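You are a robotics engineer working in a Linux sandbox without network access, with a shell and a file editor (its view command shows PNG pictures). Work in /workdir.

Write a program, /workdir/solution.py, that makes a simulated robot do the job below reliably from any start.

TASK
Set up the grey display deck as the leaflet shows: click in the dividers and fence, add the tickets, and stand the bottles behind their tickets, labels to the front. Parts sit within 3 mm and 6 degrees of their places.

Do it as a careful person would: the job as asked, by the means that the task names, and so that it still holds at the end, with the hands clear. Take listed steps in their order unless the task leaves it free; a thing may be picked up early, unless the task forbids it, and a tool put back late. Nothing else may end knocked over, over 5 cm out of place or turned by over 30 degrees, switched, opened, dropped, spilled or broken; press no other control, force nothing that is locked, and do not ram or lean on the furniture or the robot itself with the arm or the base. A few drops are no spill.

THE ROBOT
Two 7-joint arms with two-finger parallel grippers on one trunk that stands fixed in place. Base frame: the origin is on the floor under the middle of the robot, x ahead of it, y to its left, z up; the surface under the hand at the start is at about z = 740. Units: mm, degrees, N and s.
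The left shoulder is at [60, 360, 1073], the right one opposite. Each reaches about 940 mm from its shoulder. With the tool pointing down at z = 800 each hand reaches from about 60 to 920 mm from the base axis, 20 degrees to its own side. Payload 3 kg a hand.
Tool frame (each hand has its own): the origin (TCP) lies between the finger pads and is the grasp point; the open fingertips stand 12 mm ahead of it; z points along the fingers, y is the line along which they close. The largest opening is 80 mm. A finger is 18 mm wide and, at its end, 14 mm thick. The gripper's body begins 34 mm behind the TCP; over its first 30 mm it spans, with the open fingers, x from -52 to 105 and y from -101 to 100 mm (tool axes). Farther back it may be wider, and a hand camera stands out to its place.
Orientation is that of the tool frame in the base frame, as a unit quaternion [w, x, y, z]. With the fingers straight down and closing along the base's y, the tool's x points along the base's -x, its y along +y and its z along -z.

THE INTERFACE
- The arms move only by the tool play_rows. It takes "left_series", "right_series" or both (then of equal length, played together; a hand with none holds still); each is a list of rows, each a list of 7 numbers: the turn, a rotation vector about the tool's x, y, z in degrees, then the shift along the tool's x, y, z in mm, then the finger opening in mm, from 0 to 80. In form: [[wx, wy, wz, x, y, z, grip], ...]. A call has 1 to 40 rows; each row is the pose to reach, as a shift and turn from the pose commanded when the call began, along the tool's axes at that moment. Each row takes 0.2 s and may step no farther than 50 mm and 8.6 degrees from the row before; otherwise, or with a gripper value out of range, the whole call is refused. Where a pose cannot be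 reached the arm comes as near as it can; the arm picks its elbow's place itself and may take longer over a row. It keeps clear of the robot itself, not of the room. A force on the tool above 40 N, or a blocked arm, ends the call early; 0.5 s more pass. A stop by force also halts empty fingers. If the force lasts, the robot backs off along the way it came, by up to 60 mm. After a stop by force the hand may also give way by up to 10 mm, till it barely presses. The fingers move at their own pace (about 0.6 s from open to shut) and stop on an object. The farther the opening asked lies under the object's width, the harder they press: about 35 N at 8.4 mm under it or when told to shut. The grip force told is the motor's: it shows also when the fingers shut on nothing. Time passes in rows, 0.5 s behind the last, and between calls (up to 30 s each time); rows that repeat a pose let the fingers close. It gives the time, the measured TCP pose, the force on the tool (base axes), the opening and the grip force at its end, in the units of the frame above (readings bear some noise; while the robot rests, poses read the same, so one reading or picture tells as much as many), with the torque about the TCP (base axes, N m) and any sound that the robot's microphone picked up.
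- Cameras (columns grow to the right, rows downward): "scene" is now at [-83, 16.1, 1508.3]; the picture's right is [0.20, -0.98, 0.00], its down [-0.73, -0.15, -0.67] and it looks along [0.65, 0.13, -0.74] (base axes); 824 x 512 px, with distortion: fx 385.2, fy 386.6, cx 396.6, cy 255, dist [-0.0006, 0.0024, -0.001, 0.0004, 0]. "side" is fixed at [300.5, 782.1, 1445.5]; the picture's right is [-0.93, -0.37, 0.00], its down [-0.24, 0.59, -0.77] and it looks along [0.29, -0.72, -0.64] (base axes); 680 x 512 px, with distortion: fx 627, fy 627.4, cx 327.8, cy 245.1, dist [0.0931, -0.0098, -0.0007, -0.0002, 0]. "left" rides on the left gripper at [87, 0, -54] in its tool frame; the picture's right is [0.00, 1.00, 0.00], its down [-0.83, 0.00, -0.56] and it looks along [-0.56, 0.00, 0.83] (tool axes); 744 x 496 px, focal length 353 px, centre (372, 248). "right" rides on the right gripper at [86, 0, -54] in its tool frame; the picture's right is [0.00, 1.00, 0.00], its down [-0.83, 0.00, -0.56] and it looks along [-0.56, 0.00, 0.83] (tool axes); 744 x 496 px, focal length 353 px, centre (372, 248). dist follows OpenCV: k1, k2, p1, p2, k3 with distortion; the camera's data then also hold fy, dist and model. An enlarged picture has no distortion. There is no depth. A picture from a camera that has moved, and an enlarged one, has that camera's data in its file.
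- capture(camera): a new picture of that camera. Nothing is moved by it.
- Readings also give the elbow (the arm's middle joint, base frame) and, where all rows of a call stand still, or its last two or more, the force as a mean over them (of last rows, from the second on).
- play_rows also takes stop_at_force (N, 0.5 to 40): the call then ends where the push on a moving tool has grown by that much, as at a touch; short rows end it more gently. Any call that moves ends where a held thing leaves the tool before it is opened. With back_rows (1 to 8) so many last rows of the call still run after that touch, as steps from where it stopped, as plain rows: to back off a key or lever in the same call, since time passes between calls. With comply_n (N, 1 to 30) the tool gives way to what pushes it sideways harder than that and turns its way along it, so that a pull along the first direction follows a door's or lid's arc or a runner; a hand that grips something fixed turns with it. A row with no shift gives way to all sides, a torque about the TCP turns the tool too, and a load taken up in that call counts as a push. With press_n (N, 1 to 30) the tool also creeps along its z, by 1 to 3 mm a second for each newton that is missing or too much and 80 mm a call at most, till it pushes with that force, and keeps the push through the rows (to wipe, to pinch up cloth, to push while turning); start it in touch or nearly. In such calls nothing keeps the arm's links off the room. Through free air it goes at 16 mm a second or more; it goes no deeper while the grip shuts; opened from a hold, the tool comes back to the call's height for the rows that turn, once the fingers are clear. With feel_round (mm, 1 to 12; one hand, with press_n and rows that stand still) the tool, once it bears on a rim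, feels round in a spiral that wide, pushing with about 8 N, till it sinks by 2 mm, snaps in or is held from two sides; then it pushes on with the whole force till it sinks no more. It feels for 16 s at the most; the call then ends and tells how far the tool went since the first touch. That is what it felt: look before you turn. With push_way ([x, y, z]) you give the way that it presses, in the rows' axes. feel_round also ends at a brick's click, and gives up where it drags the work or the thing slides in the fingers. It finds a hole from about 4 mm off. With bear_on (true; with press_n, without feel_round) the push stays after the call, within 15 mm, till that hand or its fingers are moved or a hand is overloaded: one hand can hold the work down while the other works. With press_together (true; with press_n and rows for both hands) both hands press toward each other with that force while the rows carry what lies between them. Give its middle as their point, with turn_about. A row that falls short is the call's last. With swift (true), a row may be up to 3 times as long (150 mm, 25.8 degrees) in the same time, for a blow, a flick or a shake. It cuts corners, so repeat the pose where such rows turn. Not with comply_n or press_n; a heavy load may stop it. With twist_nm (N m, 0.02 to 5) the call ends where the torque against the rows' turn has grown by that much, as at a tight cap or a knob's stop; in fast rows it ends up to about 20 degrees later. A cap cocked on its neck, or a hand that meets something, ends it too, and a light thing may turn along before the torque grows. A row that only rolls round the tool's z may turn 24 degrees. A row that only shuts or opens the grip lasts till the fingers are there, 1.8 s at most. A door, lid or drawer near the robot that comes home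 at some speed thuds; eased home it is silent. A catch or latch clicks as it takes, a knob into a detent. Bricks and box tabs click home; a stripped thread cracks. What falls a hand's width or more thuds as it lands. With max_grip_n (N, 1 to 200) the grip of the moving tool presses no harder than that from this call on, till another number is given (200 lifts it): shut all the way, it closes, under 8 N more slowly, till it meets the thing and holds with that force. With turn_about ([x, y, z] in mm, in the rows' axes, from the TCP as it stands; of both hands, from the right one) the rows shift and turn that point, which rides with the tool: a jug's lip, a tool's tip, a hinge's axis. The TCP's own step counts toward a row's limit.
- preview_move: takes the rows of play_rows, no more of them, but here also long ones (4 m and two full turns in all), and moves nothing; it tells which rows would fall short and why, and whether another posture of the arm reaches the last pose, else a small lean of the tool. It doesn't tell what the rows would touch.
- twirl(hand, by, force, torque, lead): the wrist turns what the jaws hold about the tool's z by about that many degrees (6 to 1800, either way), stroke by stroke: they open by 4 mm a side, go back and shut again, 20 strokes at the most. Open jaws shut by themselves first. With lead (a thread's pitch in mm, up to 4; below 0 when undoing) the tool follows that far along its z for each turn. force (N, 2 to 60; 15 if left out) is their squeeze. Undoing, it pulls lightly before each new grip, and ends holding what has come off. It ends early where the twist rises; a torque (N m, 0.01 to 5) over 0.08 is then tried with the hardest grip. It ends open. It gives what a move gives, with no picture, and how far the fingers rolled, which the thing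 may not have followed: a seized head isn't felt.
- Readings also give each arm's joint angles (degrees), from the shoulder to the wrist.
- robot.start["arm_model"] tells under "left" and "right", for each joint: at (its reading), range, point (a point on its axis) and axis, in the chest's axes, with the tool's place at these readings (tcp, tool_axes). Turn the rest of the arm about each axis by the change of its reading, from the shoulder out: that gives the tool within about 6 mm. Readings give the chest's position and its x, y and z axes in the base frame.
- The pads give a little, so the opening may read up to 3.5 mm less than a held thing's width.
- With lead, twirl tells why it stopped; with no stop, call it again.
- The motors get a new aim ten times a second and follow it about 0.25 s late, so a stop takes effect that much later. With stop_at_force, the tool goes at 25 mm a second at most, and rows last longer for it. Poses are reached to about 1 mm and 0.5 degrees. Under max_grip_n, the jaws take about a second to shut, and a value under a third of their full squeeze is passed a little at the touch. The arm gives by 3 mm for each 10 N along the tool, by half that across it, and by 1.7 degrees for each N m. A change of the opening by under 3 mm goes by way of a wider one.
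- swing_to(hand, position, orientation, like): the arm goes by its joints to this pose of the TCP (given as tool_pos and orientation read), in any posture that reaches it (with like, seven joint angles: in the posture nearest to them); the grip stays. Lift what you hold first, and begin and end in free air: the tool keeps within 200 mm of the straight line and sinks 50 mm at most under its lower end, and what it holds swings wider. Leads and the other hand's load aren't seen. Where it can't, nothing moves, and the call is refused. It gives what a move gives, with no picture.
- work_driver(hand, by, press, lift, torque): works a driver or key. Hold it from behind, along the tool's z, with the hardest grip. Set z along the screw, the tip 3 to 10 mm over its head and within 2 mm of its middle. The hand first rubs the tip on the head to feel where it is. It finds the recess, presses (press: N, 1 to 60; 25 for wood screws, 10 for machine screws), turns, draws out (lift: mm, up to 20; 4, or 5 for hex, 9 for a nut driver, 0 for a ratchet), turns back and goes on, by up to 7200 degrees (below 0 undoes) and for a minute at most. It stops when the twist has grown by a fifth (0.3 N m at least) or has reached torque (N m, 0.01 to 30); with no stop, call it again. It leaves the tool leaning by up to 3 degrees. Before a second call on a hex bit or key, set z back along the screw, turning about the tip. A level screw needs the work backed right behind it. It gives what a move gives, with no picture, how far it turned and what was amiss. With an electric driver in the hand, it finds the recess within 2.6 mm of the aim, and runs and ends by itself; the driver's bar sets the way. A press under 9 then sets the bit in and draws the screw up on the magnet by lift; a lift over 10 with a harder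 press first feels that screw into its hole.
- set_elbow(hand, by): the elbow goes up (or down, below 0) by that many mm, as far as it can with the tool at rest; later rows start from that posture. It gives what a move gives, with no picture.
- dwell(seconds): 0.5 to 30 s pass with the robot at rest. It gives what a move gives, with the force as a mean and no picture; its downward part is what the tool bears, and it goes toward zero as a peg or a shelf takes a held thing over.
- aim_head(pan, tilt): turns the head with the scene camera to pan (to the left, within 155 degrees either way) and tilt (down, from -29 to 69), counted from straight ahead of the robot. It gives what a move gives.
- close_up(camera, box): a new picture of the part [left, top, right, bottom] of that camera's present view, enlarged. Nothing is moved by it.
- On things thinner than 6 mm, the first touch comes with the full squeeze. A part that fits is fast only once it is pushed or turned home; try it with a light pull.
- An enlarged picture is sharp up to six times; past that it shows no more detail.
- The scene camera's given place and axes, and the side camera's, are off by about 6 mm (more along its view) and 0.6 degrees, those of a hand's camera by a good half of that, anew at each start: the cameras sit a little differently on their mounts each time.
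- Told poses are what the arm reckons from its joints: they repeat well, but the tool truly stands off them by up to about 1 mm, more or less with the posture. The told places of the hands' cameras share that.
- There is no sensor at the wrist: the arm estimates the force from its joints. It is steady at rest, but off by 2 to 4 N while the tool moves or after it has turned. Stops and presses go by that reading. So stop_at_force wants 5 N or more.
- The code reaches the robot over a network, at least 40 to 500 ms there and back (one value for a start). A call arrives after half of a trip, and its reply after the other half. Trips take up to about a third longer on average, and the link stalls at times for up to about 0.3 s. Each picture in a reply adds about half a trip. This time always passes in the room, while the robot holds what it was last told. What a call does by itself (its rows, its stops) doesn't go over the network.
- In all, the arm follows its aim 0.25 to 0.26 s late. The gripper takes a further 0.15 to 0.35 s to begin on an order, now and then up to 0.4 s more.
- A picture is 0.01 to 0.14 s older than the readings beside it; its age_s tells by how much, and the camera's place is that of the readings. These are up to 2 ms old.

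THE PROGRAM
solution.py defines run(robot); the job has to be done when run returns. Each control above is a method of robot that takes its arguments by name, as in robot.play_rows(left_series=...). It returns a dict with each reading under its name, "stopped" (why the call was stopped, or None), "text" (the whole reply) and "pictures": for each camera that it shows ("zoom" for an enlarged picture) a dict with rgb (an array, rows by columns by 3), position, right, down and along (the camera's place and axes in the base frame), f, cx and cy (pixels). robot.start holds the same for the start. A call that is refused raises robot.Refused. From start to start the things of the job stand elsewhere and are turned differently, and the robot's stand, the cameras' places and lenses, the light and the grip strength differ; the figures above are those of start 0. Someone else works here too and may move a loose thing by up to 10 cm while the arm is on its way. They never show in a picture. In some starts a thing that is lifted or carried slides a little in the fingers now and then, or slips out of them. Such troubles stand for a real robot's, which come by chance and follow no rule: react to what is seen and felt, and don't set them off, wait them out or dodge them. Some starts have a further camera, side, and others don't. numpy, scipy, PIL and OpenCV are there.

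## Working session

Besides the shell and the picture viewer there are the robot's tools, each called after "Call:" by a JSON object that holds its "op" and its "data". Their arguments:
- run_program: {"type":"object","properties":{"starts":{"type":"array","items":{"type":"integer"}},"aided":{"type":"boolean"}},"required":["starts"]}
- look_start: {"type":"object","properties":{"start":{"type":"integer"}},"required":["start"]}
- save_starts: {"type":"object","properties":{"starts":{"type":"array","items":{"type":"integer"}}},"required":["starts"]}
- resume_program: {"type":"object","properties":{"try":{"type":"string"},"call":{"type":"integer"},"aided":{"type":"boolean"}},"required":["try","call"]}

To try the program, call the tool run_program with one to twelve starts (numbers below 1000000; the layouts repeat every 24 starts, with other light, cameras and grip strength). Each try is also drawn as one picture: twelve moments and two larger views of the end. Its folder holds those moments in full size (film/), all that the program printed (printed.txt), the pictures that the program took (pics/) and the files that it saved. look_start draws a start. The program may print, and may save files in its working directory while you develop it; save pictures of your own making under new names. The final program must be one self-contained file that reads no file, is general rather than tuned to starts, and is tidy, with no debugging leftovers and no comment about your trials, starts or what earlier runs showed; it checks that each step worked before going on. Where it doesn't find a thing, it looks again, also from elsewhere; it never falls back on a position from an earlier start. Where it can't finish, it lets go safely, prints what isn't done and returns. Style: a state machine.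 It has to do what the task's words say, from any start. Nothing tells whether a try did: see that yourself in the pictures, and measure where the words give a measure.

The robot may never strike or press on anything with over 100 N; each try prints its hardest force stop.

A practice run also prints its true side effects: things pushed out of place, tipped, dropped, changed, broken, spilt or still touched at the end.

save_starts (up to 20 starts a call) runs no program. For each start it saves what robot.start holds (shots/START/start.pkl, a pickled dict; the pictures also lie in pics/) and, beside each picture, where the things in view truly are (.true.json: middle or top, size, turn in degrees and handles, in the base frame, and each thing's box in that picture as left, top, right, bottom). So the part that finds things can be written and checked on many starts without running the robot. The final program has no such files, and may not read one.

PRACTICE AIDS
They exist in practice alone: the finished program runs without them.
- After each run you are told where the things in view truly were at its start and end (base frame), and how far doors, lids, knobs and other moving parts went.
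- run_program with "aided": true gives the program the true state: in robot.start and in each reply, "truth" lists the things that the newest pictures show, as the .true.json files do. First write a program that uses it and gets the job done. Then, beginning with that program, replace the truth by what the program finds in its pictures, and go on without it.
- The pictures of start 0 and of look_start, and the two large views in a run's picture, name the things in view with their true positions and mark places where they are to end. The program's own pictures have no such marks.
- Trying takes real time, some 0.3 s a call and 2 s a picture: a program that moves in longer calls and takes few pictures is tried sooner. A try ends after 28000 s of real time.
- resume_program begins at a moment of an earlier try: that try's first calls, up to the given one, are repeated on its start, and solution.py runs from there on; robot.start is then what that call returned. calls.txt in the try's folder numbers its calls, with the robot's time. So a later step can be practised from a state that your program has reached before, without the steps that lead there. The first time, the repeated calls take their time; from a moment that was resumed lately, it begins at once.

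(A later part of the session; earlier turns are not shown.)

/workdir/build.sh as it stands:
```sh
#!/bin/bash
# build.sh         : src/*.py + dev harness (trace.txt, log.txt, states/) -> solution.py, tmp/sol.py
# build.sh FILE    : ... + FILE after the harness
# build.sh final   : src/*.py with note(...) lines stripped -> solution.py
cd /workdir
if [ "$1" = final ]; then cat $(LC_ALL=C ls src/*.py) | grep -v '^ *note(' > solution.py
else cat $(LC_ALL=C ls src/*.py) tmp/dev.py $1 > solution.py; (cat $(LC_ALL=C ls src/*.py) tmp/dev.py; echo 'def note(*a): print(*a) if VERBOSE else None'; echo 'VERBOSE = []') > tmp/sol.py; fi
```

```bash
cd /workdir; wc -l src/*.py; cat src/j_job.py
```

```text
   108 src/a_geometry.py
   235 src/b_shapes.py
   208 src/c_vision.py
    47 src/cc_colours.py
    74 src/d_kinematics.py
   110 src/dd_world.py
   266 src/e_arm.py
    84 src/f_find.py
   165 src/g_search.py
   152 src/gg_hunt.py
    91 src/h_facing.py
   409 src/i_plan.py
   681 src/j_job.py
  2630 total
# ----------------------------------------------------------------------------
# The job
# ----------------------------------------------------------------------------

@dataclass(eq=False)
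class Step:
    title: str
    stage: int       # steps of one stage may be done in any order
    kind: Kind
    place: Pose      # in the deck's frame
    thing: Thing = None
    done: bool = False


def leaflet_steps(lanes):
    seat, sides = -PlateShape.FOOT_HEIGHT, DECK.LANE * np.array([1, 0, -1])
    steps = [Step(f"the {name} divider", 0, DIVIDER_KIND, Pose.level(DECK.DIVIDER_X, side * DECK.LANE / 2, seat, 180))
             for name, side in (("left", 1), ("right", -1))]
    steps += [Step("the fence", 1, FENCE_KIND, Pose.level(DECK.FENCE_X, 0, seat, 90))]
    steps += [Step(f"the {product} ticket", 2, TICKET_KINDS[product], Pose.level(DECK.TICKET_X, y, seat, -90))
              for product, y in zip(lanes, sides)]
    for stage, row, x in ((3, "back", DECK.BACK_ROW_X), (4, "front", DECK.FRONT_ROW_X)):
        steps += [Step(f"the {row} {product} bottle", stage, BOTTLE_KINDS[product], Pose.level(x, y, 0, 180))
                  for product, y in zip(lanes, sides)]
    return steps


class Job:
    """A state machine: each state is a method that does one thing, checks it and returns the next state."""
    TABLE_GUESS = 740.0
    PATIENCE = 14    # troubles, and moves, in a row that finish no step
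    TIME = 3600.0    # s for the whole job

    def __init__(self, robot):
        self.link, self.world = Link(robot), World(self.TABLE_GUESS)
        self.arms = [Arm(self.link, self.world, side) for side in ("left", "right")]
        self.arms[0].other, self.arms[1].other = self.arms[::-1]
        self.head = Camera(self.link, "scene", robot.start["pictures"]["scene"])
        self.steps, self.step, self.move, self.views = [], None, None, []
        self.missing, self.spots = [], []     # the kinds of parts to be looked for, and places to be looked at
        self.aim, self.hemmed_in = None, None
        self.troubles, self.moves, self.last_trouble, self.disturbed = 0, 0, None, False

    def run(self, state):
        while state:
            try:
                state = state()
            except (Trouble, self.link.robot.Refused, ValueError, cv2.error) as trouble:     # or a fit that broke down
                note(f"{state.__name__}: {trouble}", "" if isinstance(trouble, Trouble) else "ODD " + traceback.format_exc()[-700:])
                self.last_trouble = trouble
                state = self.after_trouble(state)

    def after_trouble(self, state):
        self.troubles += 1
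        if state == self.give_up:
            return self.report
        if self.worn_out():
            return self.give_up
        return self.recover if self.steps else self.turn_head

    def worn_out(self):
        return max(self.troubles, self.moves) > self.PATIENCE or self.link.readings["time_s"] > self.TIME

    def use(self, arm):
        for other in self.arms:
            if other is not arm:
                other.park()
        return arm

    def nearer_arm(self, point):
        return self.use(min(self.arms, key=lambda arm: np.linalg.norm(arm.chain.points[0] - point)))

    # Getting to know the table

    def find_deck(self):
        self.use(None)
        world, views = self.world, [self.head.look()]
        deck = find_deck(views[0], world.table)
        if deck is None:
            raise Trouble("the deck is not in sight")
        views += [self.head.look(deck.place(lattice((-240, 320), ys, (-18, 40)))) for ys in ((-110, 480), (-420, 130))]
        deck = slide(views, DECK, deck, 16, 2, range(-6, 7))[0]
        world.deck = refine(views, DECK, deck, (5, 5, 0, 0, 0, 2))[0]
        world.leaflet = find_leaflet(views, world.deck)
        if world.leaflet is None:
            raise Trouble("the leaflet is not in sight")
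        self.views = views[1:]
        return self.survey

    def turn_head(self):
        pan, tilt = ((5, 48), (-20, 48), (25, 48), (0, 36))[(self.troubles - 1) % 4]
        self.link("aim_head", pan=pan, tilt=tilt)
        return self.find_deck

    def survey(self):
        """Each hand looks over its side of the table; the deck in these views tells how its camera sits."""
        world, seen = self.world, {}
        for arm in sorted(self.arms, key=lambda arm: -np.linalg.norm(arm.chain.points[0] - world.deck.p)):
            self.use(arm)
            views = [arm.look_from(world.deck.place((x, y * arm.sign, 0)), distance, [-arm.sign * yaw])
                     for x, y, distance, yaw in ((0, 260, 420, -30), (30, 0, 400, -40), (70, 0, 330, 30),
                                                 (70, 0, 380, 100), (70, 0, 330, 170), (60, 240, 400, 80))]
            seen[arm] = [view for view in views if view]
        rough = calibrate(seen[arm], world.deck)
        if rough is None:
            raise Trouble("the hand camera does not show the deck well")
        floor = self.feel_floor(arm, rough)
        decks = [calibrate(views, world.deck, floor) for views in seen.values()]
        if None in decks or steps_between(*decks, 4, 1) > 1:
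            raise Trouble("the hand cameras do not agree on the deck")
        world.deck, world.table = between(*decks, 0.5), floor - DECK.HEIGHT
        note("deck", world.deck.six(), decks[0].p - decks[1].p)
        self.use(None)
        view = self.head.look(corners(DECK, world.deck))
        deck, share = deck_in(view, world.deck)
        note("anchor", share)
        if share < 0.58:
            raise Trouble("the head camera does not show the deck well")
        view.mount.error = view.told.inverse() @ world.deck @ deck.inverse() @ view.pose
        self.views += [view for views in seen.values() for view in views]
        return self.read_leaflet

    def feel_floor(self, arm, deck):
        """The height of the deck's floor, which pictures tell only roughly."""
        low, high = sorted((deck.p[2], self.TABLE_GUESS + DECK.HEIGHT))
        spot = pointing_down((*deck.place((68, 0, 0))[:2], high + HandShape.TIP), deck.yaw)
        arm.opening = 0.0
        arm.travel(spot.shifted(Z * 70))
        arm.move(spot.shifted(Z * 12))
        touched = arm.touch(24) or arm.touch(24)
        if touched:
            arm.press(max(8 + arm.idle_push, 4), 5)
        floor = arm.pose.p[2] - HandShape.TIP - 0.3
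        note("floor", floor, deck.p[2], arm.idle_push, arm.reading("force"))
        arm.move(spot.shifted(Z * 70))
        if not touched or not low - 12 < floor < high + 9:
            raise Trouble("the fingers did not find the deck's floor")
        return floor

    def read_leaflet(self):
        world = self.world
        world.leaflet = find_leaflet(self.views, world.deck) or world.leaflet
        plan = plan_points(world.leaflet).reshape(-1, 3)
        lanes = read_lanes(self.head.look(np.vstack([plan - 60, plan + 60])), world.leaflet)
        if lanes is None:
            raise Trouble("the leaflet's plan cannot be read")
        self.steps = leaflet_steps(lanes)
        self.missing = [step.kind for step in self.steps]
        centre, reach = world.deck.place((60, 20, 0))[:2], (340, 520)
        patch = Patch(self.views, world.table, centre - reach, centre + reach, world.bodies())
        for thing in find_parts(patch, self.missing, world.bodies()):
            self.found(thing)
        world.map = TableMap(patch, world.loose)
        self.views, self.troubles = [], 0
        return self.choose

    def found(self, thing):
        self.missing.remove(thing.kind)
        self.world.loose.append(thing)

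    def loosen(self, thing):
        """A part that was in its place has to be put there again."""
        for step in self.steps:
            if step.thing is thing and step.done:
                step.done = False
                self.world.placed.remove(thing)
                self.world.loose.append(thing)

    def lose(self, thing):
        self.loosen(thing)
        self.world.loose.remove(thing)
        self.missing.append(thing.kind)

    def lose_at(self, thing, pose):
        """A part is somewhere near this pose, and has to be looked at anew."""
        self.spots.append(middle(thing.shape, pose))
        self.lose(thing)

    def look_round(self, centre, yaws):
        """Pictures of the table round a point, from the nearer hand at these headings and from the head."""
        arm = self.nearer_arm(centre)
        out = heading(-arm.chain.inward(centre))
        views = [arm.look_from(centre, 350, [out + yaw, out + yaw + 20, out + yaw - 20]) for yaw in yaws]
        self.use(None)
        views.append(self.head.look(centre + lattice((-200, 200), (-200, 200), (0, 100))))
        return [view for view in views if view]

    def search(self, kind, views, centre, others):
        """The pose of such a part round the centre, and how well it is borne out; None if there is none."""
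        merit, share, pose = Hunt(kind, views, others, centre - (180, 180, 0), centre + (180, 180, 130)).find()
        note("  hunt", kind.name, "%.2f %.2f" % (merit, share), middle(kind.shape, pose), TRUE(Thing(kind, pose), pose))
        lowest = pose.place(kind.shape.skin)[:, 2].min()
        rests = lowest < self.world.table + 35 or overlap(kind.shape, pose, others, 5)
        least_share, least_both = {BOTTLE: (0.38, 0.23), TICKET: (0.52, 0.13)}.get(kind.shape, (0.52, 0.23))
        if rests and share > least_share and merit * share > least_both:
            return face(views, kind, self.world.at_rest(kind.shape, pose), others)[0], share
        return None, 0.0

    def hunt(self, views, centre):
        """Add those of the missing parts that the views show round the centre."""
        for kind in list(self.missing):
            pose, _ = self.search(kind, views, centre, self.world.bodies())
            if pose:
                self.found(Thing(kind, pose))

    def check_parts(self, views, centre):
        """See that the parts round the centre are still where they were."""
        world = self.world
        for thing in world.loose + world.placed:
            others, slotted = world.bodies(without=thing), thing in world.placed and thing.shape is not BOTTLE
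            if np.abs(thing.pose.p - centre).max() < 170 and len(showing(views, thing.shape, thing.pose, others)) > 1:
                pose, share = settle(views, thing.shape, thing.pose, others, 3)
                if slotted and share < 0.72:
                    risen, better = fit_held(views, thing.shape, thing.pose, thing.pose @ pointing_down(Z), others)
                    pose, share = (risen, better) if better > share + 0.1 else (pose, share)
                note("  still", thing.kind.name, "%.2f" % share, (thing.pose.inverse() @ pose).six())
                if share < 0.5:
                    elsewhere, better = self.search(thing.kind, views, centre, others)
                    pose, share = (elsewhere, better) if better > share + 0.15 else (pose, share)
                if share < (0.25 if slotted else 0.4):
                    self.lose(thing)
                elif steps_between(thing.pose, pose, 4 if slotted else 2.2, 4) > 1:
                    self.loosen(thing)
                    thing.pose = pose

    def look_again(self):
        """Look round the places of mishaps, and for parts that are still missing all over the table."""
        world = self.world
        spots = [np.array([*spot[:2], world.table]) for spot in self.spots]
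        elsewhere = sorted(world.deck.place(lattice((-130, 150), (0, 300, -300), [-DECK.HEIGHT])),
                           key=lambda centre: np.linalg.norm(centre - spots[-1]) if spots else 0)
        for count, centre in enumerate(spots + elsewhere, 1):
            views = self.look_round(centre, np.array([-90, 0, 90]) + 25 * (self.troubles % 3 - 1))
            self.hunt(views, centre)
            known = len(world.bodies())
            self.check_parts(views, centre)
            if len(world.bodies()) < known:
                self.hunt(views, centre)
            if not self.missing and count >= len(spots):
                self.spots = []
                return self.choose
        self.troubles += 3
        raise Trouble(f"the {self.missing[0].name} is nowhere to be seen")

    # Moving one part

    def goal(self, step):
        return self.world.deck @ step.place

    def planners(self, step, thing):
        goals = [self.goal(step)] + [self.goal(step) @ HALF_TURN] * (step.kind is FENCE_KIND)
        return [Planner(self.world, self.arms, thing, goal) for goal in goals]

    def step_for(self, thing):
        """The first open step that such a part is for."""
        return min((step for step in self.steps if step.kind is thing.kind), key=lambda step: step.done)

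    def choices(self, steps):
        """Each of the steps with each part that it could be done with."""
        loose = self.world.loose
        return [(step, thing) for step in steps for thing in ([step.thing] if step.thing in loose else loose)
                if thing.kind is step.kind]

    def best_move(self, choices, due, strays, dragging=False):
        """The easiest move among the choices and its step, or None; parts near the deck go first."""
        options = [(move.cost - 4 * (self.world.off_deck(thing) < 40), move, step) for step, thing in choices
                   for planner in self.planners(step, thing)[:1 if dragging else 2] if strays or not planner.blocked
                   for move in [planner.shove() if dragging else planner.next_move(step in due)] if move]
        return min(options, key=lambda option: option[0])[1:] if options else None

    def make_room(self, step, thing, stray):
        """A move that takes away what is nearest to a part that cannot be taken, or to its blocked place."""
        world, blocked = self.world, not stray and all(planner.blocked for planner in self.planners(step, thing))
        crowded = self.goal(step) if blocked else thing.pose

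        def gap(other):
            tall = other.shape is BOTTLE and other.pose.lean < 45
            return thing.shape.distance(crowded.local(other.pose.place(other.shape.skin))).min() - 60 * tall
        for other in sorted(world.loose + [other for other in world.placed if other.shape is BOTTLE], key=gap):
            if other is not thing and gap(other) < 40:
                move = Planner(world, self.arms, other, self.goal(self.step_for(other)), crowded.p).next_move(False)
                if move:
                    self.loosen(other)
                    self.hemmed_in = None if blocked else thing
                    return move, None
        return None

    def choose(self):
        """The next move: clear the deck of strays, go on with the present step, or take the easiest next one."""
< truncated lines 305-399 >
...m.pose.shifted(Z * 30), step_mm=20))
        self.check_hold()
        return self.carry

    def check_hold(self):
        arm = self.move.arm
        if abs(arm.gap - self.move.grasp.width) > 3:
            raise Trouble(f"the {arm.held.kind.name} slipped out of the fingers")

    def look_at_deck(self, arm, thing, pose):
        """Pictures of a part at the deck from the hand and the head, in the arm's own reckoning, which is a
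        little off: the deck in the hand's picture tells by how much, and so where the arm has to aim."""
        world, near = self.world, arm.look()
        others = world.bodies(without=thing)[1:] + [(thing.shape, pose)]
        deck, share = refine([near], DECK, world.deck, (2, 2, 0.7, 0.15, 0.15, 0.3), others, (3, 2, 1.2, 0.8))
        note("  deck %.2f" % share, (world.deck.inverse() @ deck).six())
        if share < 0.4:
            raise Trouble("the hand camera does not show the deck well")
        shift = deck @ world.deck.inverse()
        far = self.head.look(corners(thing.shape, pose, 20), blockers=[(hand(arm.gap), arm.pose)])
        far.mount = Mount(far.told.inverse() @ shift @ far.pose)
        self.aim = shift @ self.move.target
        return [near, far]

    def measure_hold(self, label_needed=False):
        """See how the part sits in the fingers."""
        self.check_hold()
        arm = self.move.arm
        shape, tool, others = arm.held.shape, arm.pose, self.world.bodies(without=arm.held)
        views = self.look_at_deck(arm, arm.held, tool @ arm.hold)
        pose, share = fit_held(views, shape, tool @ arm.hold, tool, others)
        note("  kept %.2f" % share, ((tool @ arm.hold).inverse() @ pose).six(), TRUE(arm.held, self.move.target @ self.aim.inverse() @ pose))
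        if share < 0.45:
            raise Trouble(f"the {arm.held.kind.name} does not sit well in the fingers")
        if shape is BOTTLE:
            turned = label_exactly(views, arm.held.kind, pose, others)
            note("  label", turned)
            if turned is None and label_needed:
                raise Trouble("the label is not to be seen")
            pose = pose @ Pose(R=turn(Z * (turned or 0)))
        arm.hold = tool.inverse() @ pose

    def bring(self, height):
        """Put the held part so high over its aim, as exactly as the arm's readings allow."""
        arm, pose = self.move.arm, self.aim.shifted(Z * height)
        for _ in range(3):
            arm.check(arm.move(pose @ arm.hold.inverse(), step_mm=25))
            if steps_between(arm.pose @ arm.hold, pose, 0.6, 0.35) < 1:
                break

    def carry(self):
        arm, target = self.move.arm, self.move.target
        self.aim = target
        if self.move.relay:
            arm.travel(target @ arm.hold.inverse())
            return self.hand_over
        if not self.world.on_deck(target):
            arm.travel(target.shifted(Z * 26) @ arm.hold.inverse())
            return self.set_down
        return self.show if arm.held.shape in (DIVIDER, TICKET) else self.hover

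    def show(self):
        """The hand's camera sees a held plate only edgewise: turn it over the deck so that the head sees its face."""
        arm, shape, head, options = self.move.arm, self.move.thing.shape, self.head.lens, []
        places = [(30, 0, 72), (60, 0, 72)] if shape is DIVIDER else [(0, -10, 52)]
        for place, yaw in itertools.product(places, (30, 45, 60, 75, -30, -45, -60, -75)):
            pose = self.move.target @ Pose.level(*place, yaw)
            tool = pose @ arm.hold.inverse()
            shown = 1 - head.hidden(pose.place(shape.skin), [(hand(arm.gap), tool)]).mean()
            square = abs(unit(head.pose.p - pose.p) @ pose.R[:, 1])
            options.append((5 * (1 - shown) + 3 * max(0.5 - square, 0) + abs(yaw) / 100, tool))
        tool = arm.easiest(options, room=8)
        if tool is not None:
            arm.travel(tool)
            self.measure_hold()
        return self.hover

    def hover(self):
        arm = self.move.arm
        rises = {BOTTLE: [(-8, 0, 64), (0, 0, 110)], DIVIDER: [(-8, 0, 40), (0, 0, 40)]}
        rises = rises.get(arm.held.shape, [(0, 0, 26)])
        tools = [self.move.target.shifted(self.world.deck.R @ rise) @ arm.hold.inverse() for rise in rises]
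        arm.travel(arm.easiest([(9 * rank, tool) for rank, tool in enumerate(tools)], room=4) or tools[-1])
        if arm.held.shape in (BOTTLE, FENCE):
            self.measure_hold(label_needed=True)
        return self.align

    def hand_over(self):
        """The other hand takes the plate by its faces; then the first one lets go and makes way."""
        giver, relay, thing = self.move.arm, self.move.relay, self.move.thing
        thing.pose, relay.arm.opening = giver.pose @ giver.hold, relay.grasp.opening
        relay.arm.travel(thing.pose @ relay.grasp.pose @ Pose(-Z * 55))
        self.check_hold()
        view, others = relay.arm.look(), [(hand(giver.gap), giver.pose)]
        pose = slide([view], thing.shape, thing.pose, 6, 1.5, range(-9, 10, 3), others, thing.pose.R.T)[0]
        pose = refine([view], thing.shape, pose, (3, 3, 0.5, 3, 0.5, 3), others)[0]
        shares = [borne_out([view], thing.shape, guess, others) for guess in (thing.pose, pose)]
        note(" passing", np.array(shares) * 100, (thing.pose.inverse() @ pose).six(), TRUE(thing, thing.pose), TRUE(thing, pose))
        if shares[1] > max(shares[0], 0.45):
            thing.pose = pose
        if relay.arm.creep(thing.pose @ relay.grasp.pose, 9) or not relay.arm.at(thing.pose @ relay.grasp.pose):
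            raise Trouble(f"the {relay.arm.side} hand did not get round the {thing.kind.name}")
        self.close_on(relay, thing.pose)
        opening, giver.held, self.move = self.move.grasp.opening, None, relay
        giver.grip(opening)
        giver.check(giver.move(giver.pose @ Pose(-Z * 60), step_mm=30))
        self.use(relay.arm)
        self.check_hold()
        return self.carry

    def align(self):
        sunk = self.world.deck.p[2] - self.move.target.p[2]
        self.bring(sunk + 5)
        self.measure_hold()
        self.bring(sunk + 3)
        note("  aim", (self.aim.inverse() @ self.move.arm.pose @ self.move.arm.hold).six())
        return self.set_down if self.move.thing.shape is BOTTLE else self.insert

    def height_left(self):
        arm = self.move.arm
        return (arm.pose @ arm.hold).p[2] - self.aim.p[2]

    def insert(self):
        """Lower a plate's foot into its slot, feeling for the slot if it bears on the rim, and push."""
        arm, self.link.clicked = self.move.arm, False
        arm.creep(arm.pose.shifted(-Z * self.height_left()), 9, 2.5)
        note("  lowered", bool(self.link.readings["stopped"]), "%.1f" % self.height_left(), arm.reading("force"), self.link.clicked)
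        if self.height_left() > 5.5 and not self.link.clicked:
            arm.press(18, 4, feel_round=3)
            note("  felt", "%.1f" % self.height_left(), self.link.readings["text"].split("first touch")[-1][:24])
        arm.press(22, 9)
        note("  pressed", "%.1f" % self.height_left(), arm.reading("force"), self.link.clicked)
        if self.height_left() > 5.5 and not self.link.clicked:
            raise Trouble(f"the {arm.held.kind.name} did not go into its slot")
        return self.release

    def set_down(self):
        arm = self.move.arm
        if self.height_left() > 14:
            self.bring(12)
        beyond = 1 if self.world.on_deck(self.move.target) else 6
        arm.creep(arm.pose.shifted(-Z * (self.height_left() + beyond)), 8, 2.0)
        note("  set", bool(self.link.readings["stopped"]), "%.1f" % self.height_left(), arm.reading("force"))
        self.check_hold()
        return self.release

    def release(self):
        arm, thing, grasp = self.move.arm, self.move.thing, self.move.grasp
        thing.pose, arm.held = self.move.target, None
        arm.grip(grasp.opening)
        arm.check(arm.move(arm.pose @ Pose(-Z * 45), step_mm=30))
        if not self.world.on_deck(thing.pose):
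            if thing.pose.lean > 1 or self.move.retreat:
                self.lose_at(thing, thing.pose)
            self.move = None
            return self.choose
        if thing.shape is BOTTLE:
            return self.inspect_bottle
        return self.inspect_plate if self.link.clicked else self.push_home

    def push_home(self):
        """Press on the plate's top edge with the shut fingers; where they stop tells whether it is down."""
        arm, shape = self.move.arm, self.move.thing.shape
        tips = Pose(self.aim.place(Z * shape.height), arm.pose.R)
        tips = tips.shifted(tips.p - tips.place(Z * HandShape.TIP) + Z * 9 * abs(tips.R[2, 0]))
        arm.opening = 0.0
        arm.check(arm.move(tips.shifted(Z * 30), tips.shifted(Z * 9), step_mm=20))
        for force in (16, 30):
            arm.press(force, 9)
            proud = arm.pose.p[2] - tips.p[2]
            note("  pushed", "%.1f" % proud, arm.reading("force"), self.link.clicked)
            if proud < 0.8 and (self.link.clicked or shape is TICKET):
                break
        arm.move(tips.shifted(Z * 45), step_mm=20)
        if not -3 < proud < 1.6:
            raise Trouble(f"the {self.move.thing.kind.name} is not down in its slot")
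        return self.inspect_plate

    def inspect_plate(self):
        """See from the side that the plate sits level in its slot and faces the right way."""
        arm, thing, world = self.move.arm, self.move.thing, self.world
        others = world.bodies(without=thing)
        vantage = arm.vantage(middle(thing.shape, thing.pose), 190, world.deck.yaw + np.array([45, -45]))
        if vantage is not None:
            arm.travel(vantage)
        views = self.look_at_deck(arm, thing, self.aim)
        pose, share = fit_held(views, thing.shape, self.aim, self.aim @ pointing_down(Z), others)
        faced, sure = face(views, thing.kind, pose, others)
        note("  inspect %.2f" % share, (self.aim.inverse() @ faced).six(), "%.1f" % sure, TRUE(thing, self.move.target @ self.aim.inverse() @ pose))
        if share < 0.45 or steps_between(self.aim, faced if sure > 0.3 else pose, 2.8, 3) > 1:
            raise Trouble(f"the {thing.kind.name} does not sit right")
        return self.tick_off

    def inspect_bottle(self):
        """See from the front that the bottle stands on its place, label to the front."""
        arm, thing, world = self.move.arm, self.move.thing, self.world
        others = world.bodies(without=thing)
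        arm.check(arm.move(arm.pose.shifted(world.deck.R @ (-110, 0, 0))))
        views = self.look_at_deck(arm, thing, self.aim)
        pose = slide(views, BOTTLE, self.aim, 6, 1, others=others)[0]
        pose = refine(views, BOTTLE, pose, (3, 3, 0, 0, 0, 0), others)[0]
        pose = pose @ Pose(R=turn(Z * (label_exactly(views, thing.kind, pose, others) or 0)))
        share = borne_out(views, thing.shape, pose, others)
        note("  inspect %.2f" % share, (self.aim.inverse() @ pose).six(), TRUE(thing, self.move.target @ self.aim.inverse() @ pose))
        if share < 0.45:
            raise Trouble(f"the {thing.kind.name} is not in its place")
        if steps_between(self.aim, pose, 1.2, 2.5) < 1 + 0.3 * self.move.nudges:
            return self.tick_off
        thing.pose = pose
        return self.nudge

    def nudge(self):
        """Take a bottle that stands a little off, and set it right."""
        move = self.move
        arm, tool = move.arm, move.thing.pose @ move.grasp.pose
        move.nudges += 1
        arm.check(arm.move(tool @ Pose(-Z * 45), tool @ Pose(-Z * 24), step_mm=30))
        if move.nudges > 4 or arm.creep(tool, 9):
            raise Trouble(f"the {move.thing.kind.name} cannot be set right")
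        self.close_on(move, move.thing.pose)
        self.bring(2)
        return self.set_down

    def tick_off(self):
        self.world.loose.remove(self.move.thing)
        self.world.placed.append(self.move.thing)
        self.world.failed_grasps.clear()
        self.step.done, self.move, self.troubles, self.moves = True, None, 0, 0
        return self.choose

    def review(self):
        """After a mishap near the deck, a last look at all that has been placed."""
        centre = self.world.deck.place((70, 0, -DECK.HEIGHT))
        self.check_parts(self.look_round(centre, (-60, 0, 60)), centre)
        self.disturbed = False
        return self.choose

    # Troubles, and the end

    def recover(self):
        """A part that is still held is tried again or put aside; else the hands get clear, and it is looked for."""
        move = self.move
        if move is None:
            return self.look_again
        arm, thing = move.arm, move.thing
        if move.relay and arm.held and not arm.other.parked:
            arm.other.withdraw(move.relay.grasp.opening)
            arm.other.park()
        if arm.held and abs(arm.gap - move.grasp.width) < 3:
            arm.move(arm.pose.shifted(Z * 20), step_mm=20)
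            move.failures += 1
            return self.carry if move.failures < 2 else self.put_aside
        if not (arm.held and move.grasp.onward):
            self.remember_grasp()
        self.lose_at(thing, arm.pose @ arm.hold if arm.held else thing.pose)
        if self.world.placed and DECK.distance(self.world.deck.local(self.spots[-1]) * (1, 1, 0)) < 120:
            self.disturbed = True
        self.move = None
        arm.withdraw(move.grasp.opening)
        return self.look_again

    def put_aside(self):
        """Set the held part down on the table, to begin anew after a look at the deck."""
        move = self.move
        planner = self.planners(self.step_for(move.thing), move.thing)[0]
        kept = [Move(0, move.thing, move.arm, move.grasp)]
        aside = planner.via(kept) or planner.via_lying(kept)
        if aside is None:
            raise Trouble(f"there is no room to put the {move.thing.kind.name} down")
        if self.world.on_deck(move.target):
            self.spots.append(move.target.p)
        self.move = replace(aside, retreat=True)
        return self.carry

    def give_up(self):
        for arm in self.arms:
            if arm.held:
                height = self.world.obstacles().height(arm.held.shape, arm.pose @ arm.hold)
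                arm.creep(arm.pose.shifted(-Z * height), 8, max(4.5, height / 38))
                arm.held = None
                arm.grip(min(arm.gap + 12, 80))
                arm.move(arm.pose @ Pose(-Z * 45), step_mm=30)
        self.use(None)
        return self.report

    def finish(self):
        self.use(None)
        return self.report

    def report(self):
        left = [step.title for step in self.steps if not step.done] if self.steps else ["everything"]
        print(f"Not done: {', '.join(left)}. Last trouble: {self.last_trouble}." if left else "The display is set up.")


def run(robot):
    job = Job(robot)
    job.run(job.find_deck)
```

```bash
cd /workdir && sed -n 303,402p src/j_job.py
```

```text
        step, thing = choices[self.troubles % len(choices)]
        chosen = (self.best_move([choice for choice in choices if choice[0] is self.step], due, strays)
                  or self.best_move([choice for choice in choices if choice[0] is not self.step], due, strays)
                  or self.best_move(choices, due, strays, dragging=True)
                  or self.make_room(step, thing, strays))
        if not chosen:
            self.lose_at(thing, thing.pose)
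            world.failed_grasps.clear()
            raise Trouble(f"there is no way to take the {thing.kind.name}")
        self.move, step = chosen
        self.moves += 1
        if step in due:
            self.step, step.thing = step, self.move.thing
        note("==", step.title if step else "ROOM " + self.move.thing.kind.name, DESCRIBE(self.move))
        return self.approach

    def sight(self, arm, thing, span, earlier=()):
        """Bring a loose thing's pose up to date from where the hand is."""
        views, others = [arm.look(), *earlier], self.world.bodies(without=thing)
        pose, _ = settle(views, thing.shape, thing.pose, others, span)
        share = borne_out(views[:1], thing.shape, pose, others)
        note(" sight %.2f" % share, (thing.pose.inverse() @ pose).six(), TRUE(thing, pose))
        if share < (0.4 if thing.shape is BOTTLE else 0.45):
            raise Trouble(f"the {thing.kind.name} is not where it was")
        thing.pose = pose
        return views

    def approach(self):
        """Look at the part from over it, and bring the open fingers round it."""
        arm, thing, grasp = self.use(self.move.arm), self.move.thing, self.move.grasp
        arm.opening = grasp.opening
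        extent = np.ptp(thing.pose.place(thing.shape.skin)[:, :2], axis=0).max()
        entry = thing.pose @ grasp.entry
        overs = [entry @ Pose(-Z * (60 + extent / 3)), entry @ Pose(-Z * 60), entry.shifted(Z * 70)]
        arm.travel(arm.easiest([(9 * rank, over) for rank, over in enumerate(overs)], room=1) or overs[-1])
        views = self.sight(arm, thing, 10)
        arm.move(thing.pose @ grasp.entry @ Pose(-Z * (22 + grasp.width / 3)))
        self.sight(arm, thing, 3, views)
        entry = thing.pose @ grasp.entry
        if not grasp.by_touch:
            if arm.creep(entry, 9):
                raise Trouble(f"the fingers met something on their way round the {thing.kind.name}")
            return self.take
        touched = arm.creep(entry @ Pose(-Z * 8), 9) or arm.touch(18)
        deeper = entry.local(arm.pose.p)[2]
        note(" touched", touched, "%.1f" % deeper, arm.reading("force"))
        if not touched or grasp.width and deeper < -6:
            raise Trouble(f"the fingertips did not come to rest on the {thing.kind.name}")
        thing.pose = thing.pose.shifted(entry.R[:, 2] * deeper)
        return self.take if grasp.width else self.drag

    def drag(self):
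        arm, thing, target = self.move.arm, self.move.thing, self.move.target
        shift = (target.p - thing.pose.p) * (1, 1, 0)
        count = int(np.linalg.norm(shift) / 3) + 1
        rows = [Pose()] * 3 + [Pose(shift @ arm.pose.R * (i + 1) / count) for i in range(count)]
        arm.play(rows, press_n=max(8 + arm.idle_push, 4), stop_at_force=18)
        note(" dragged", shift, self.link.readings["stopped"], arm.reading("force"))
        arm.move(arm.pose.shifted(Z * 40), step_mm=20)
        self.remember_grasp()
        self.move = None
        self.lose_at(thing, target)
        return self.look_again

    def remember_grasp(self):
        """The same is not tried again while the part stays as it is."""
        thing, grasp = self.move.thing, self.move.grasp
        self.world.failed_grasps.append((middle(thing.shape, thing.pose), thing.pose @ grasp.pose, grasp.width))

    def close_on(self, move, pose):
        arm, thing, grasp = move.arm, move.thing, move.grasp
        arm.grip(0)
        note(" gap", arm.gap, (pose @ grasp.entry).local(arm.pose.p))
        if not -3 < arm.gap - grasp.width < 1.5 + abs(grasp.skew) / 3:
            raise Trouble(f"the fingers did not close on the {thing.kind.name}")
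        offset = (arm.pose.inverse() @ pose).p - grasp.entry.inverse().p
        arm.held, arm.hold = thing, grasp.pose.inverse().shifted(offset * (1, 0, 1))

    def take(self):
        arm = self.move.arm
        self.close_on(self.move, self.move.thing.pose)
        arm.check(arm.move(arm.pose.shifted(Z * 30), step_mm=20))
        self.check_hold()
        return self.carry

    def check_hold(self):
        arm = self.move.arm
        if abs(arm.gap - self.move.grasp.width) > 3:
            raise Trouble(f"the {arm.held.kind.name} slipped out of the fingers")

    def look_at_deck(self, arm, thing, pose):
        """Pictures of a part at the deck from the hand and the head, in the arm's own reckoning, which is a
        little off: the deck in the hand's picture tells by how much, and so where the arm has to aim."""
        world, near = self.world, arm.look()
        others = world.bodies(without=thing)[1:] + [(thing.shape, pose)]
        deck, share = refine([near], DECK, world.deck, (2, 2, 0.7, 0.15, 0.15, 0.3), others, (3, 2, 1.2, 0.8))
        note("  deck %.2f" % share, (world.deck.inverse() @ deck).six())
        if share < 0.4:
            raise Trouble("the hand camera does not show the deck well")
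        shift = deck @ world.deck.inverse()
```

```bash
cd /workdir && sed -n 1,40p solution.py; grep -n "#" solution.py | grep -v "# ----" | cut -c1-170 | head -120; grep -n -i "start\|trial\|run \|debug" solution.py | head -40
```

```text
"""Sets up the display deck: dividers, fence, tickets, then the back and the front row of bottles.

The parts are found, and measured to a millimetre, by fitting their shapes to edges in the pictures.
A planner picks hand and grasp, and sets a part down on the way where one grasp cannot do it all.
The states of the job (class Job, at the end):

    find_deck -> survey -> read_leaflet -> choose
    choose -> approach -> take -> carry
    carry, to the table   -> (hand_over ->) set_down -> release -> choose
    carry, a plate home   -> (show ->) hover -> align -> insert -> release -> (push_home ->) inspect_plate
    carry, a bottle home  -> hover -> align -> set_down -> release -> inspect_bottle (-> nudge -> set_down)
    inspect_plate, inspect_bottle -> tick_off -> choose
    choose, with all done -> (review ->) finish -> report
    any trouble -> recover -> carry, put_aside or look_again -> choose; too many -> give_up -> report
"""
import itertools
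from dataclasses import dataclass, field, replace
from functools import cache, cached_property

import cv2
import numpy as np
from scipy.spatial import cKDTree
from scipy.spatial.transform import Rotation

# ----------------------------------------------------------------------------
# Geometry (mm and degrees throughout)
# ----------------------------------------------------------------------------

X, Y, Z = np.eye(3)


def turn(vector):
    """Rotation matrix of a rotation vector in degrees."""
    return cv2.Rodrigues(np.radians(np.asarray(vector, float)))[0]


def turn_vector(matrix):
    return Rotation.from_matrix(matrix).as_rotvec(degrees=True)


26:# Geometry (mm and degrees throughout)
110:# Shapes of the kit
232:        if panel:      # the border of its print
239:        self.rests = [Pose()]     # standing, and lying on either face
261:    rests = [Pose(), Pose((-71, 0, 23), turn(Y * 90) @ turn(Z * 180))]     # standing, and lying
345:# Pictures, and fitting shapes to their edges
553:# Colours
600:# Kinematics of an arm
605:    MARGINS = np.array([8, 8, 8, 12, 10, 8, 12])     # kept from the joints' limits
606:    EASE = np.array([10, 10, 10, 15, 10, 10, 10])    # a joint feels strained this near to them
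612:        self.low[3] = max(self.low[3], 42.0)         # the elbow is never planned straighter
674:# The parts, and what is known about the table
685:    paints: list     # pairs of a material and points inside the shape that it covers
722:        self.failed_grasps = []     # each as the part's middle, the tool's pose and the width between the pads
784:# Cameras and arms
787:DOWN = np.diag([-1.0, 1.0, -1.0])     # fingers straight down, camera on the robot's side
857:        self.bracket = self.pose.inverse() @ self.camera.lens.told     # the camera's told place on the tool
859:        self.idle_push = 0.0                  # what the force read along the fingers just before the last touch
860:        self.held, self.hold = None, None     # the thing in the fingers, and its pose in the tool frame
1049:# Finding the deck and the leaflet
1131:# Finding and measuring the parts
1294:# Finding a part that has fallen or been moved
1446:# Which way a part faces
1481:    shade = 1 if kind.paints[0][0] == "white" else -1     # the mark has the colour of the bottle itself
1508:        pattern = np.linalg.norm(np.diff(tones, 2, axis=0), axis=2).mean()     # blind to mere shading
1537:# Choosing hand, grasp and way
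1542:    pose: Pose       # of the tool in the part's frame, once the pads have squared the part
1543:    width: float     # of the part between the pads
1544:    slack: float     # the fingers come and go this much wider
1546:    onward: bool     # it can take a standing part into the deck, or stand a lying one up
1547:    skew: float = 0.0        # the hand comes turned by this much about a plate's length
1548:    by_touch: bool = False   # a fingertip has to rest on the part first
1680:    retreat: bool = False    # it only puts aside what could not be brought home
1693:    DETOUR = 4.0     # the cost of setting a thing down on the way
1697:        self.shunned = shunned     # a point near which the thing is not to be set down
1946:# The job
1952:    stage: int       # steps of one stage may be done in any order
1954:    place: Pose      # in the deck's frame
1975:    PATIENCE = 14    # troubles, and moves, in a row that finish no step
1976:    TIME = 3600.0    # s for the whole job
1984:        self.missing, self.spots = [], []     # the kinds of parts to be looked for, and places to be looked at
1992:            except (Trouble, self.link.robot.Refused, ValueError, cv2.error) as trouble:     # or a fit that broke down
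2016:    # Getting to know the table
2183:    # Moving one part
2542:    # Troubles, and the end
99:def solve(residuals, start, rounds=4):
101:    x = np.array(start, float)
170:    SIDE_START, SIDE_HEIGHT, BACK_HEIGHT = 50.4, 32.0, 52.0
178:                      ((self.SIDE_START, -w, 0), (back, wall - w, self.SIDE_HEIGHT)),
179:                      ((self.SIDE_START, w - wall, 0), (back, w, self.SIDE_HEIGHT))]
184:        lines.append(trace([(self.SIDE_START, -w, 0), (0, -w, 0), (0, w, 0), (self.SIDE_START, w, 0)], 5))
256:    RADIUS, CAP_RADIUS, CAP_START, height = 24.0, 13.7, 126.5, 142.0
273:        return np.where(z > self.CAP_START, self.CAP_RADIUS, np.interp(z, *self.BODY.T))
294:        rims = [(self.CAP_RADIUS - 0.5, self.height + 0.3, None), (self.CAP_RADIUS, self.CAP_START, None),
433:            start, eye = pose.local(points), pose.local(self.pose.p)
434:            way = unit(eye - start) + 1e-9
436:            a, b = (low - start) / way, (high - start) / way
438:            far = np.minimum(np.maximum(a, b).min(1), np.linalg.norm(eye - start, axis=1))
442:                path = start[crossing, None] + steps[..., None] * way[crossing, None]
515:    start, x = pose, np.zeros(len(free))
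523:                moved = start @ Pose.of(x @ free)
526:            pose = start @ Pose.of(x @ free)
804:    """Poses along a path of waypoints, starting and ending gently, no farther apart than the steps."""
821:        self.robot, self.readings, self.clicked = robot, dict(robot.start), False
826:        self.clicked |= any(line.startswith("heard") and ("snap" in line or "click" in line)
853:        start = link.readings
854:        chest = Pose(start["chest position"], np.transpose(start["chest axes"]))
855:        self.chain = Chain(start["arm_model"][side], chest)
856:        self.camera = Camera(link, side, start["pictures"][side])
901:        start = self.pose
902:        count = int(np.ceil(steps_between(start, goal, step_mm, 2.0)))
903:        rows = [start.inverse() @ between(start, goal, (i + 1) / count) for i in range(count)]
956:        start, obstacles = self.pose, self.obstacles()
957:        levels = min(start.p[2], goal.p[2]) + np.arange(0, 480, 20)
958:        up, down = self.ladder(obstacles, start, self.joints, levels), self.ladder(obstacles, goal, posture, levels)
1145:        """The image laid on the level plane at this height; columns run along x and rows along y."""
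1982:        self.head = Camera(self.link, "scene", robot.start["pictures"]["scene"])
```

```bash
cd /workdir && python3 - <<'EOF'
import re
p='src/j_job.py'
s=open(p).read()
def sub(a,b):
    global s
    assert s.count(a)==1,(a,s.count(a))
    s=s.replace(a,b)
sub("self.troubles, self.moves, self.last_trouble, self.disturbed = 0, 0, None, False",
    "self.troubles, self.moves, self.mishaps, self.disturbed = 0, 0, [], False")
sub("                self.last_trouble = trouble\n","                self.mishaps.append(str(trouble))\n")
sub('''        print(f"Not done: {', '.join(left)}. Last trouble: {self.last_trouble}." if left else "The display is set up.")
''','''        print(f"Not done: {', '.join(left)}." if left else "The display is set up.")
        if self.mishaps:
            print(f"Troubles on the way: {'; '.join(self.mishaps)}.")
''')
open(p,'w').write(s)
EOF
grep -n "last_trouble" -r src tmp/*.py | head; sed -n 283,303p src/j_job.py; ./build.sh final && python3 -m py_compile solution.py && diff bak/12/solution_final.py solution.py; python3 tmp/lint.py; mkdir -p bak/13 && cp -r src solution.py bak/13/
```

```text
tmp/e6.py:145:                self.last_trouble = trouble
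tmp/e6.py:149:''','''        self.troubles, self.moves, self.last_trouble, self.disturbed = 0, 0, None, False
tmp/e6.py:152:''','''        print(f"Not done: {', '.join(left)}. Last trouble: {self.last_trouble}." if left else "The display is set up.")
tmp/sol.py:1991:        self.troubles, self.moves, self.last_trouble, self.disturbed = 0, 0, None, False
tmp/sol.py:1999:                self.last_trouble = trouble
tmp/sol.py:2624:        print(f"Not done: {', '.join(left)}. Last trouble: {self.last_trouble}." if left else "The display is set up.")
                    self.loosen(other)
                    self.hemmed_in = None if blocked else thing
                    return move, None
        return None

    def choose(self):
        """The next move: clear the deck of strays, go on with the present step, or take the easiest next one."""
        world, left = self.world, [step for step in self.steps if not step.done]
        if not left and not self.disturbed:
            return self.finish
        if self.worn_out():
            return self.give_up
        if self.missing or self.spots:
            return self.look_again
        if not left:
            return self.review
        due = [step for step in left if step.stage == left[0].stage]
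        strays = [(self.step_for(thing), thing) for thing in world.loose
                  if world.astray(thing) or thing is self.hemmed_in]
        choices, self.hemmed_in = strays or self.choices(due), None
        step, thing = choices[self.troubles % len(choices)]
1986c1986
<         self.troubles, self.moves, self.last_trouble, self.disturbed = 0, 0, None, False
---
>         self.troubles, self.moves, self.mishaps, self.disturbed = 0, 0, [], False
1993c1993
<                 self.last_trouble = trouble
---
>                 self.mishaps.append(str(trouble))
2596c2596,2598
<         print(f"Not done: {', '.join(left)}. Last trouble: {self.last_trouble}." if left else "The display is set up.")
---
>         print(f"Not done: {', '.join(left)}." if left else "The display is set up.")
>         if self.mishaps:
>             print(f"Troubles on the way: {'; '.join(self.mishaps)}.")
unused def __matmul__
unused local edges {'eye'}
unused def __call__
attrs never read set()
2604 lines
```

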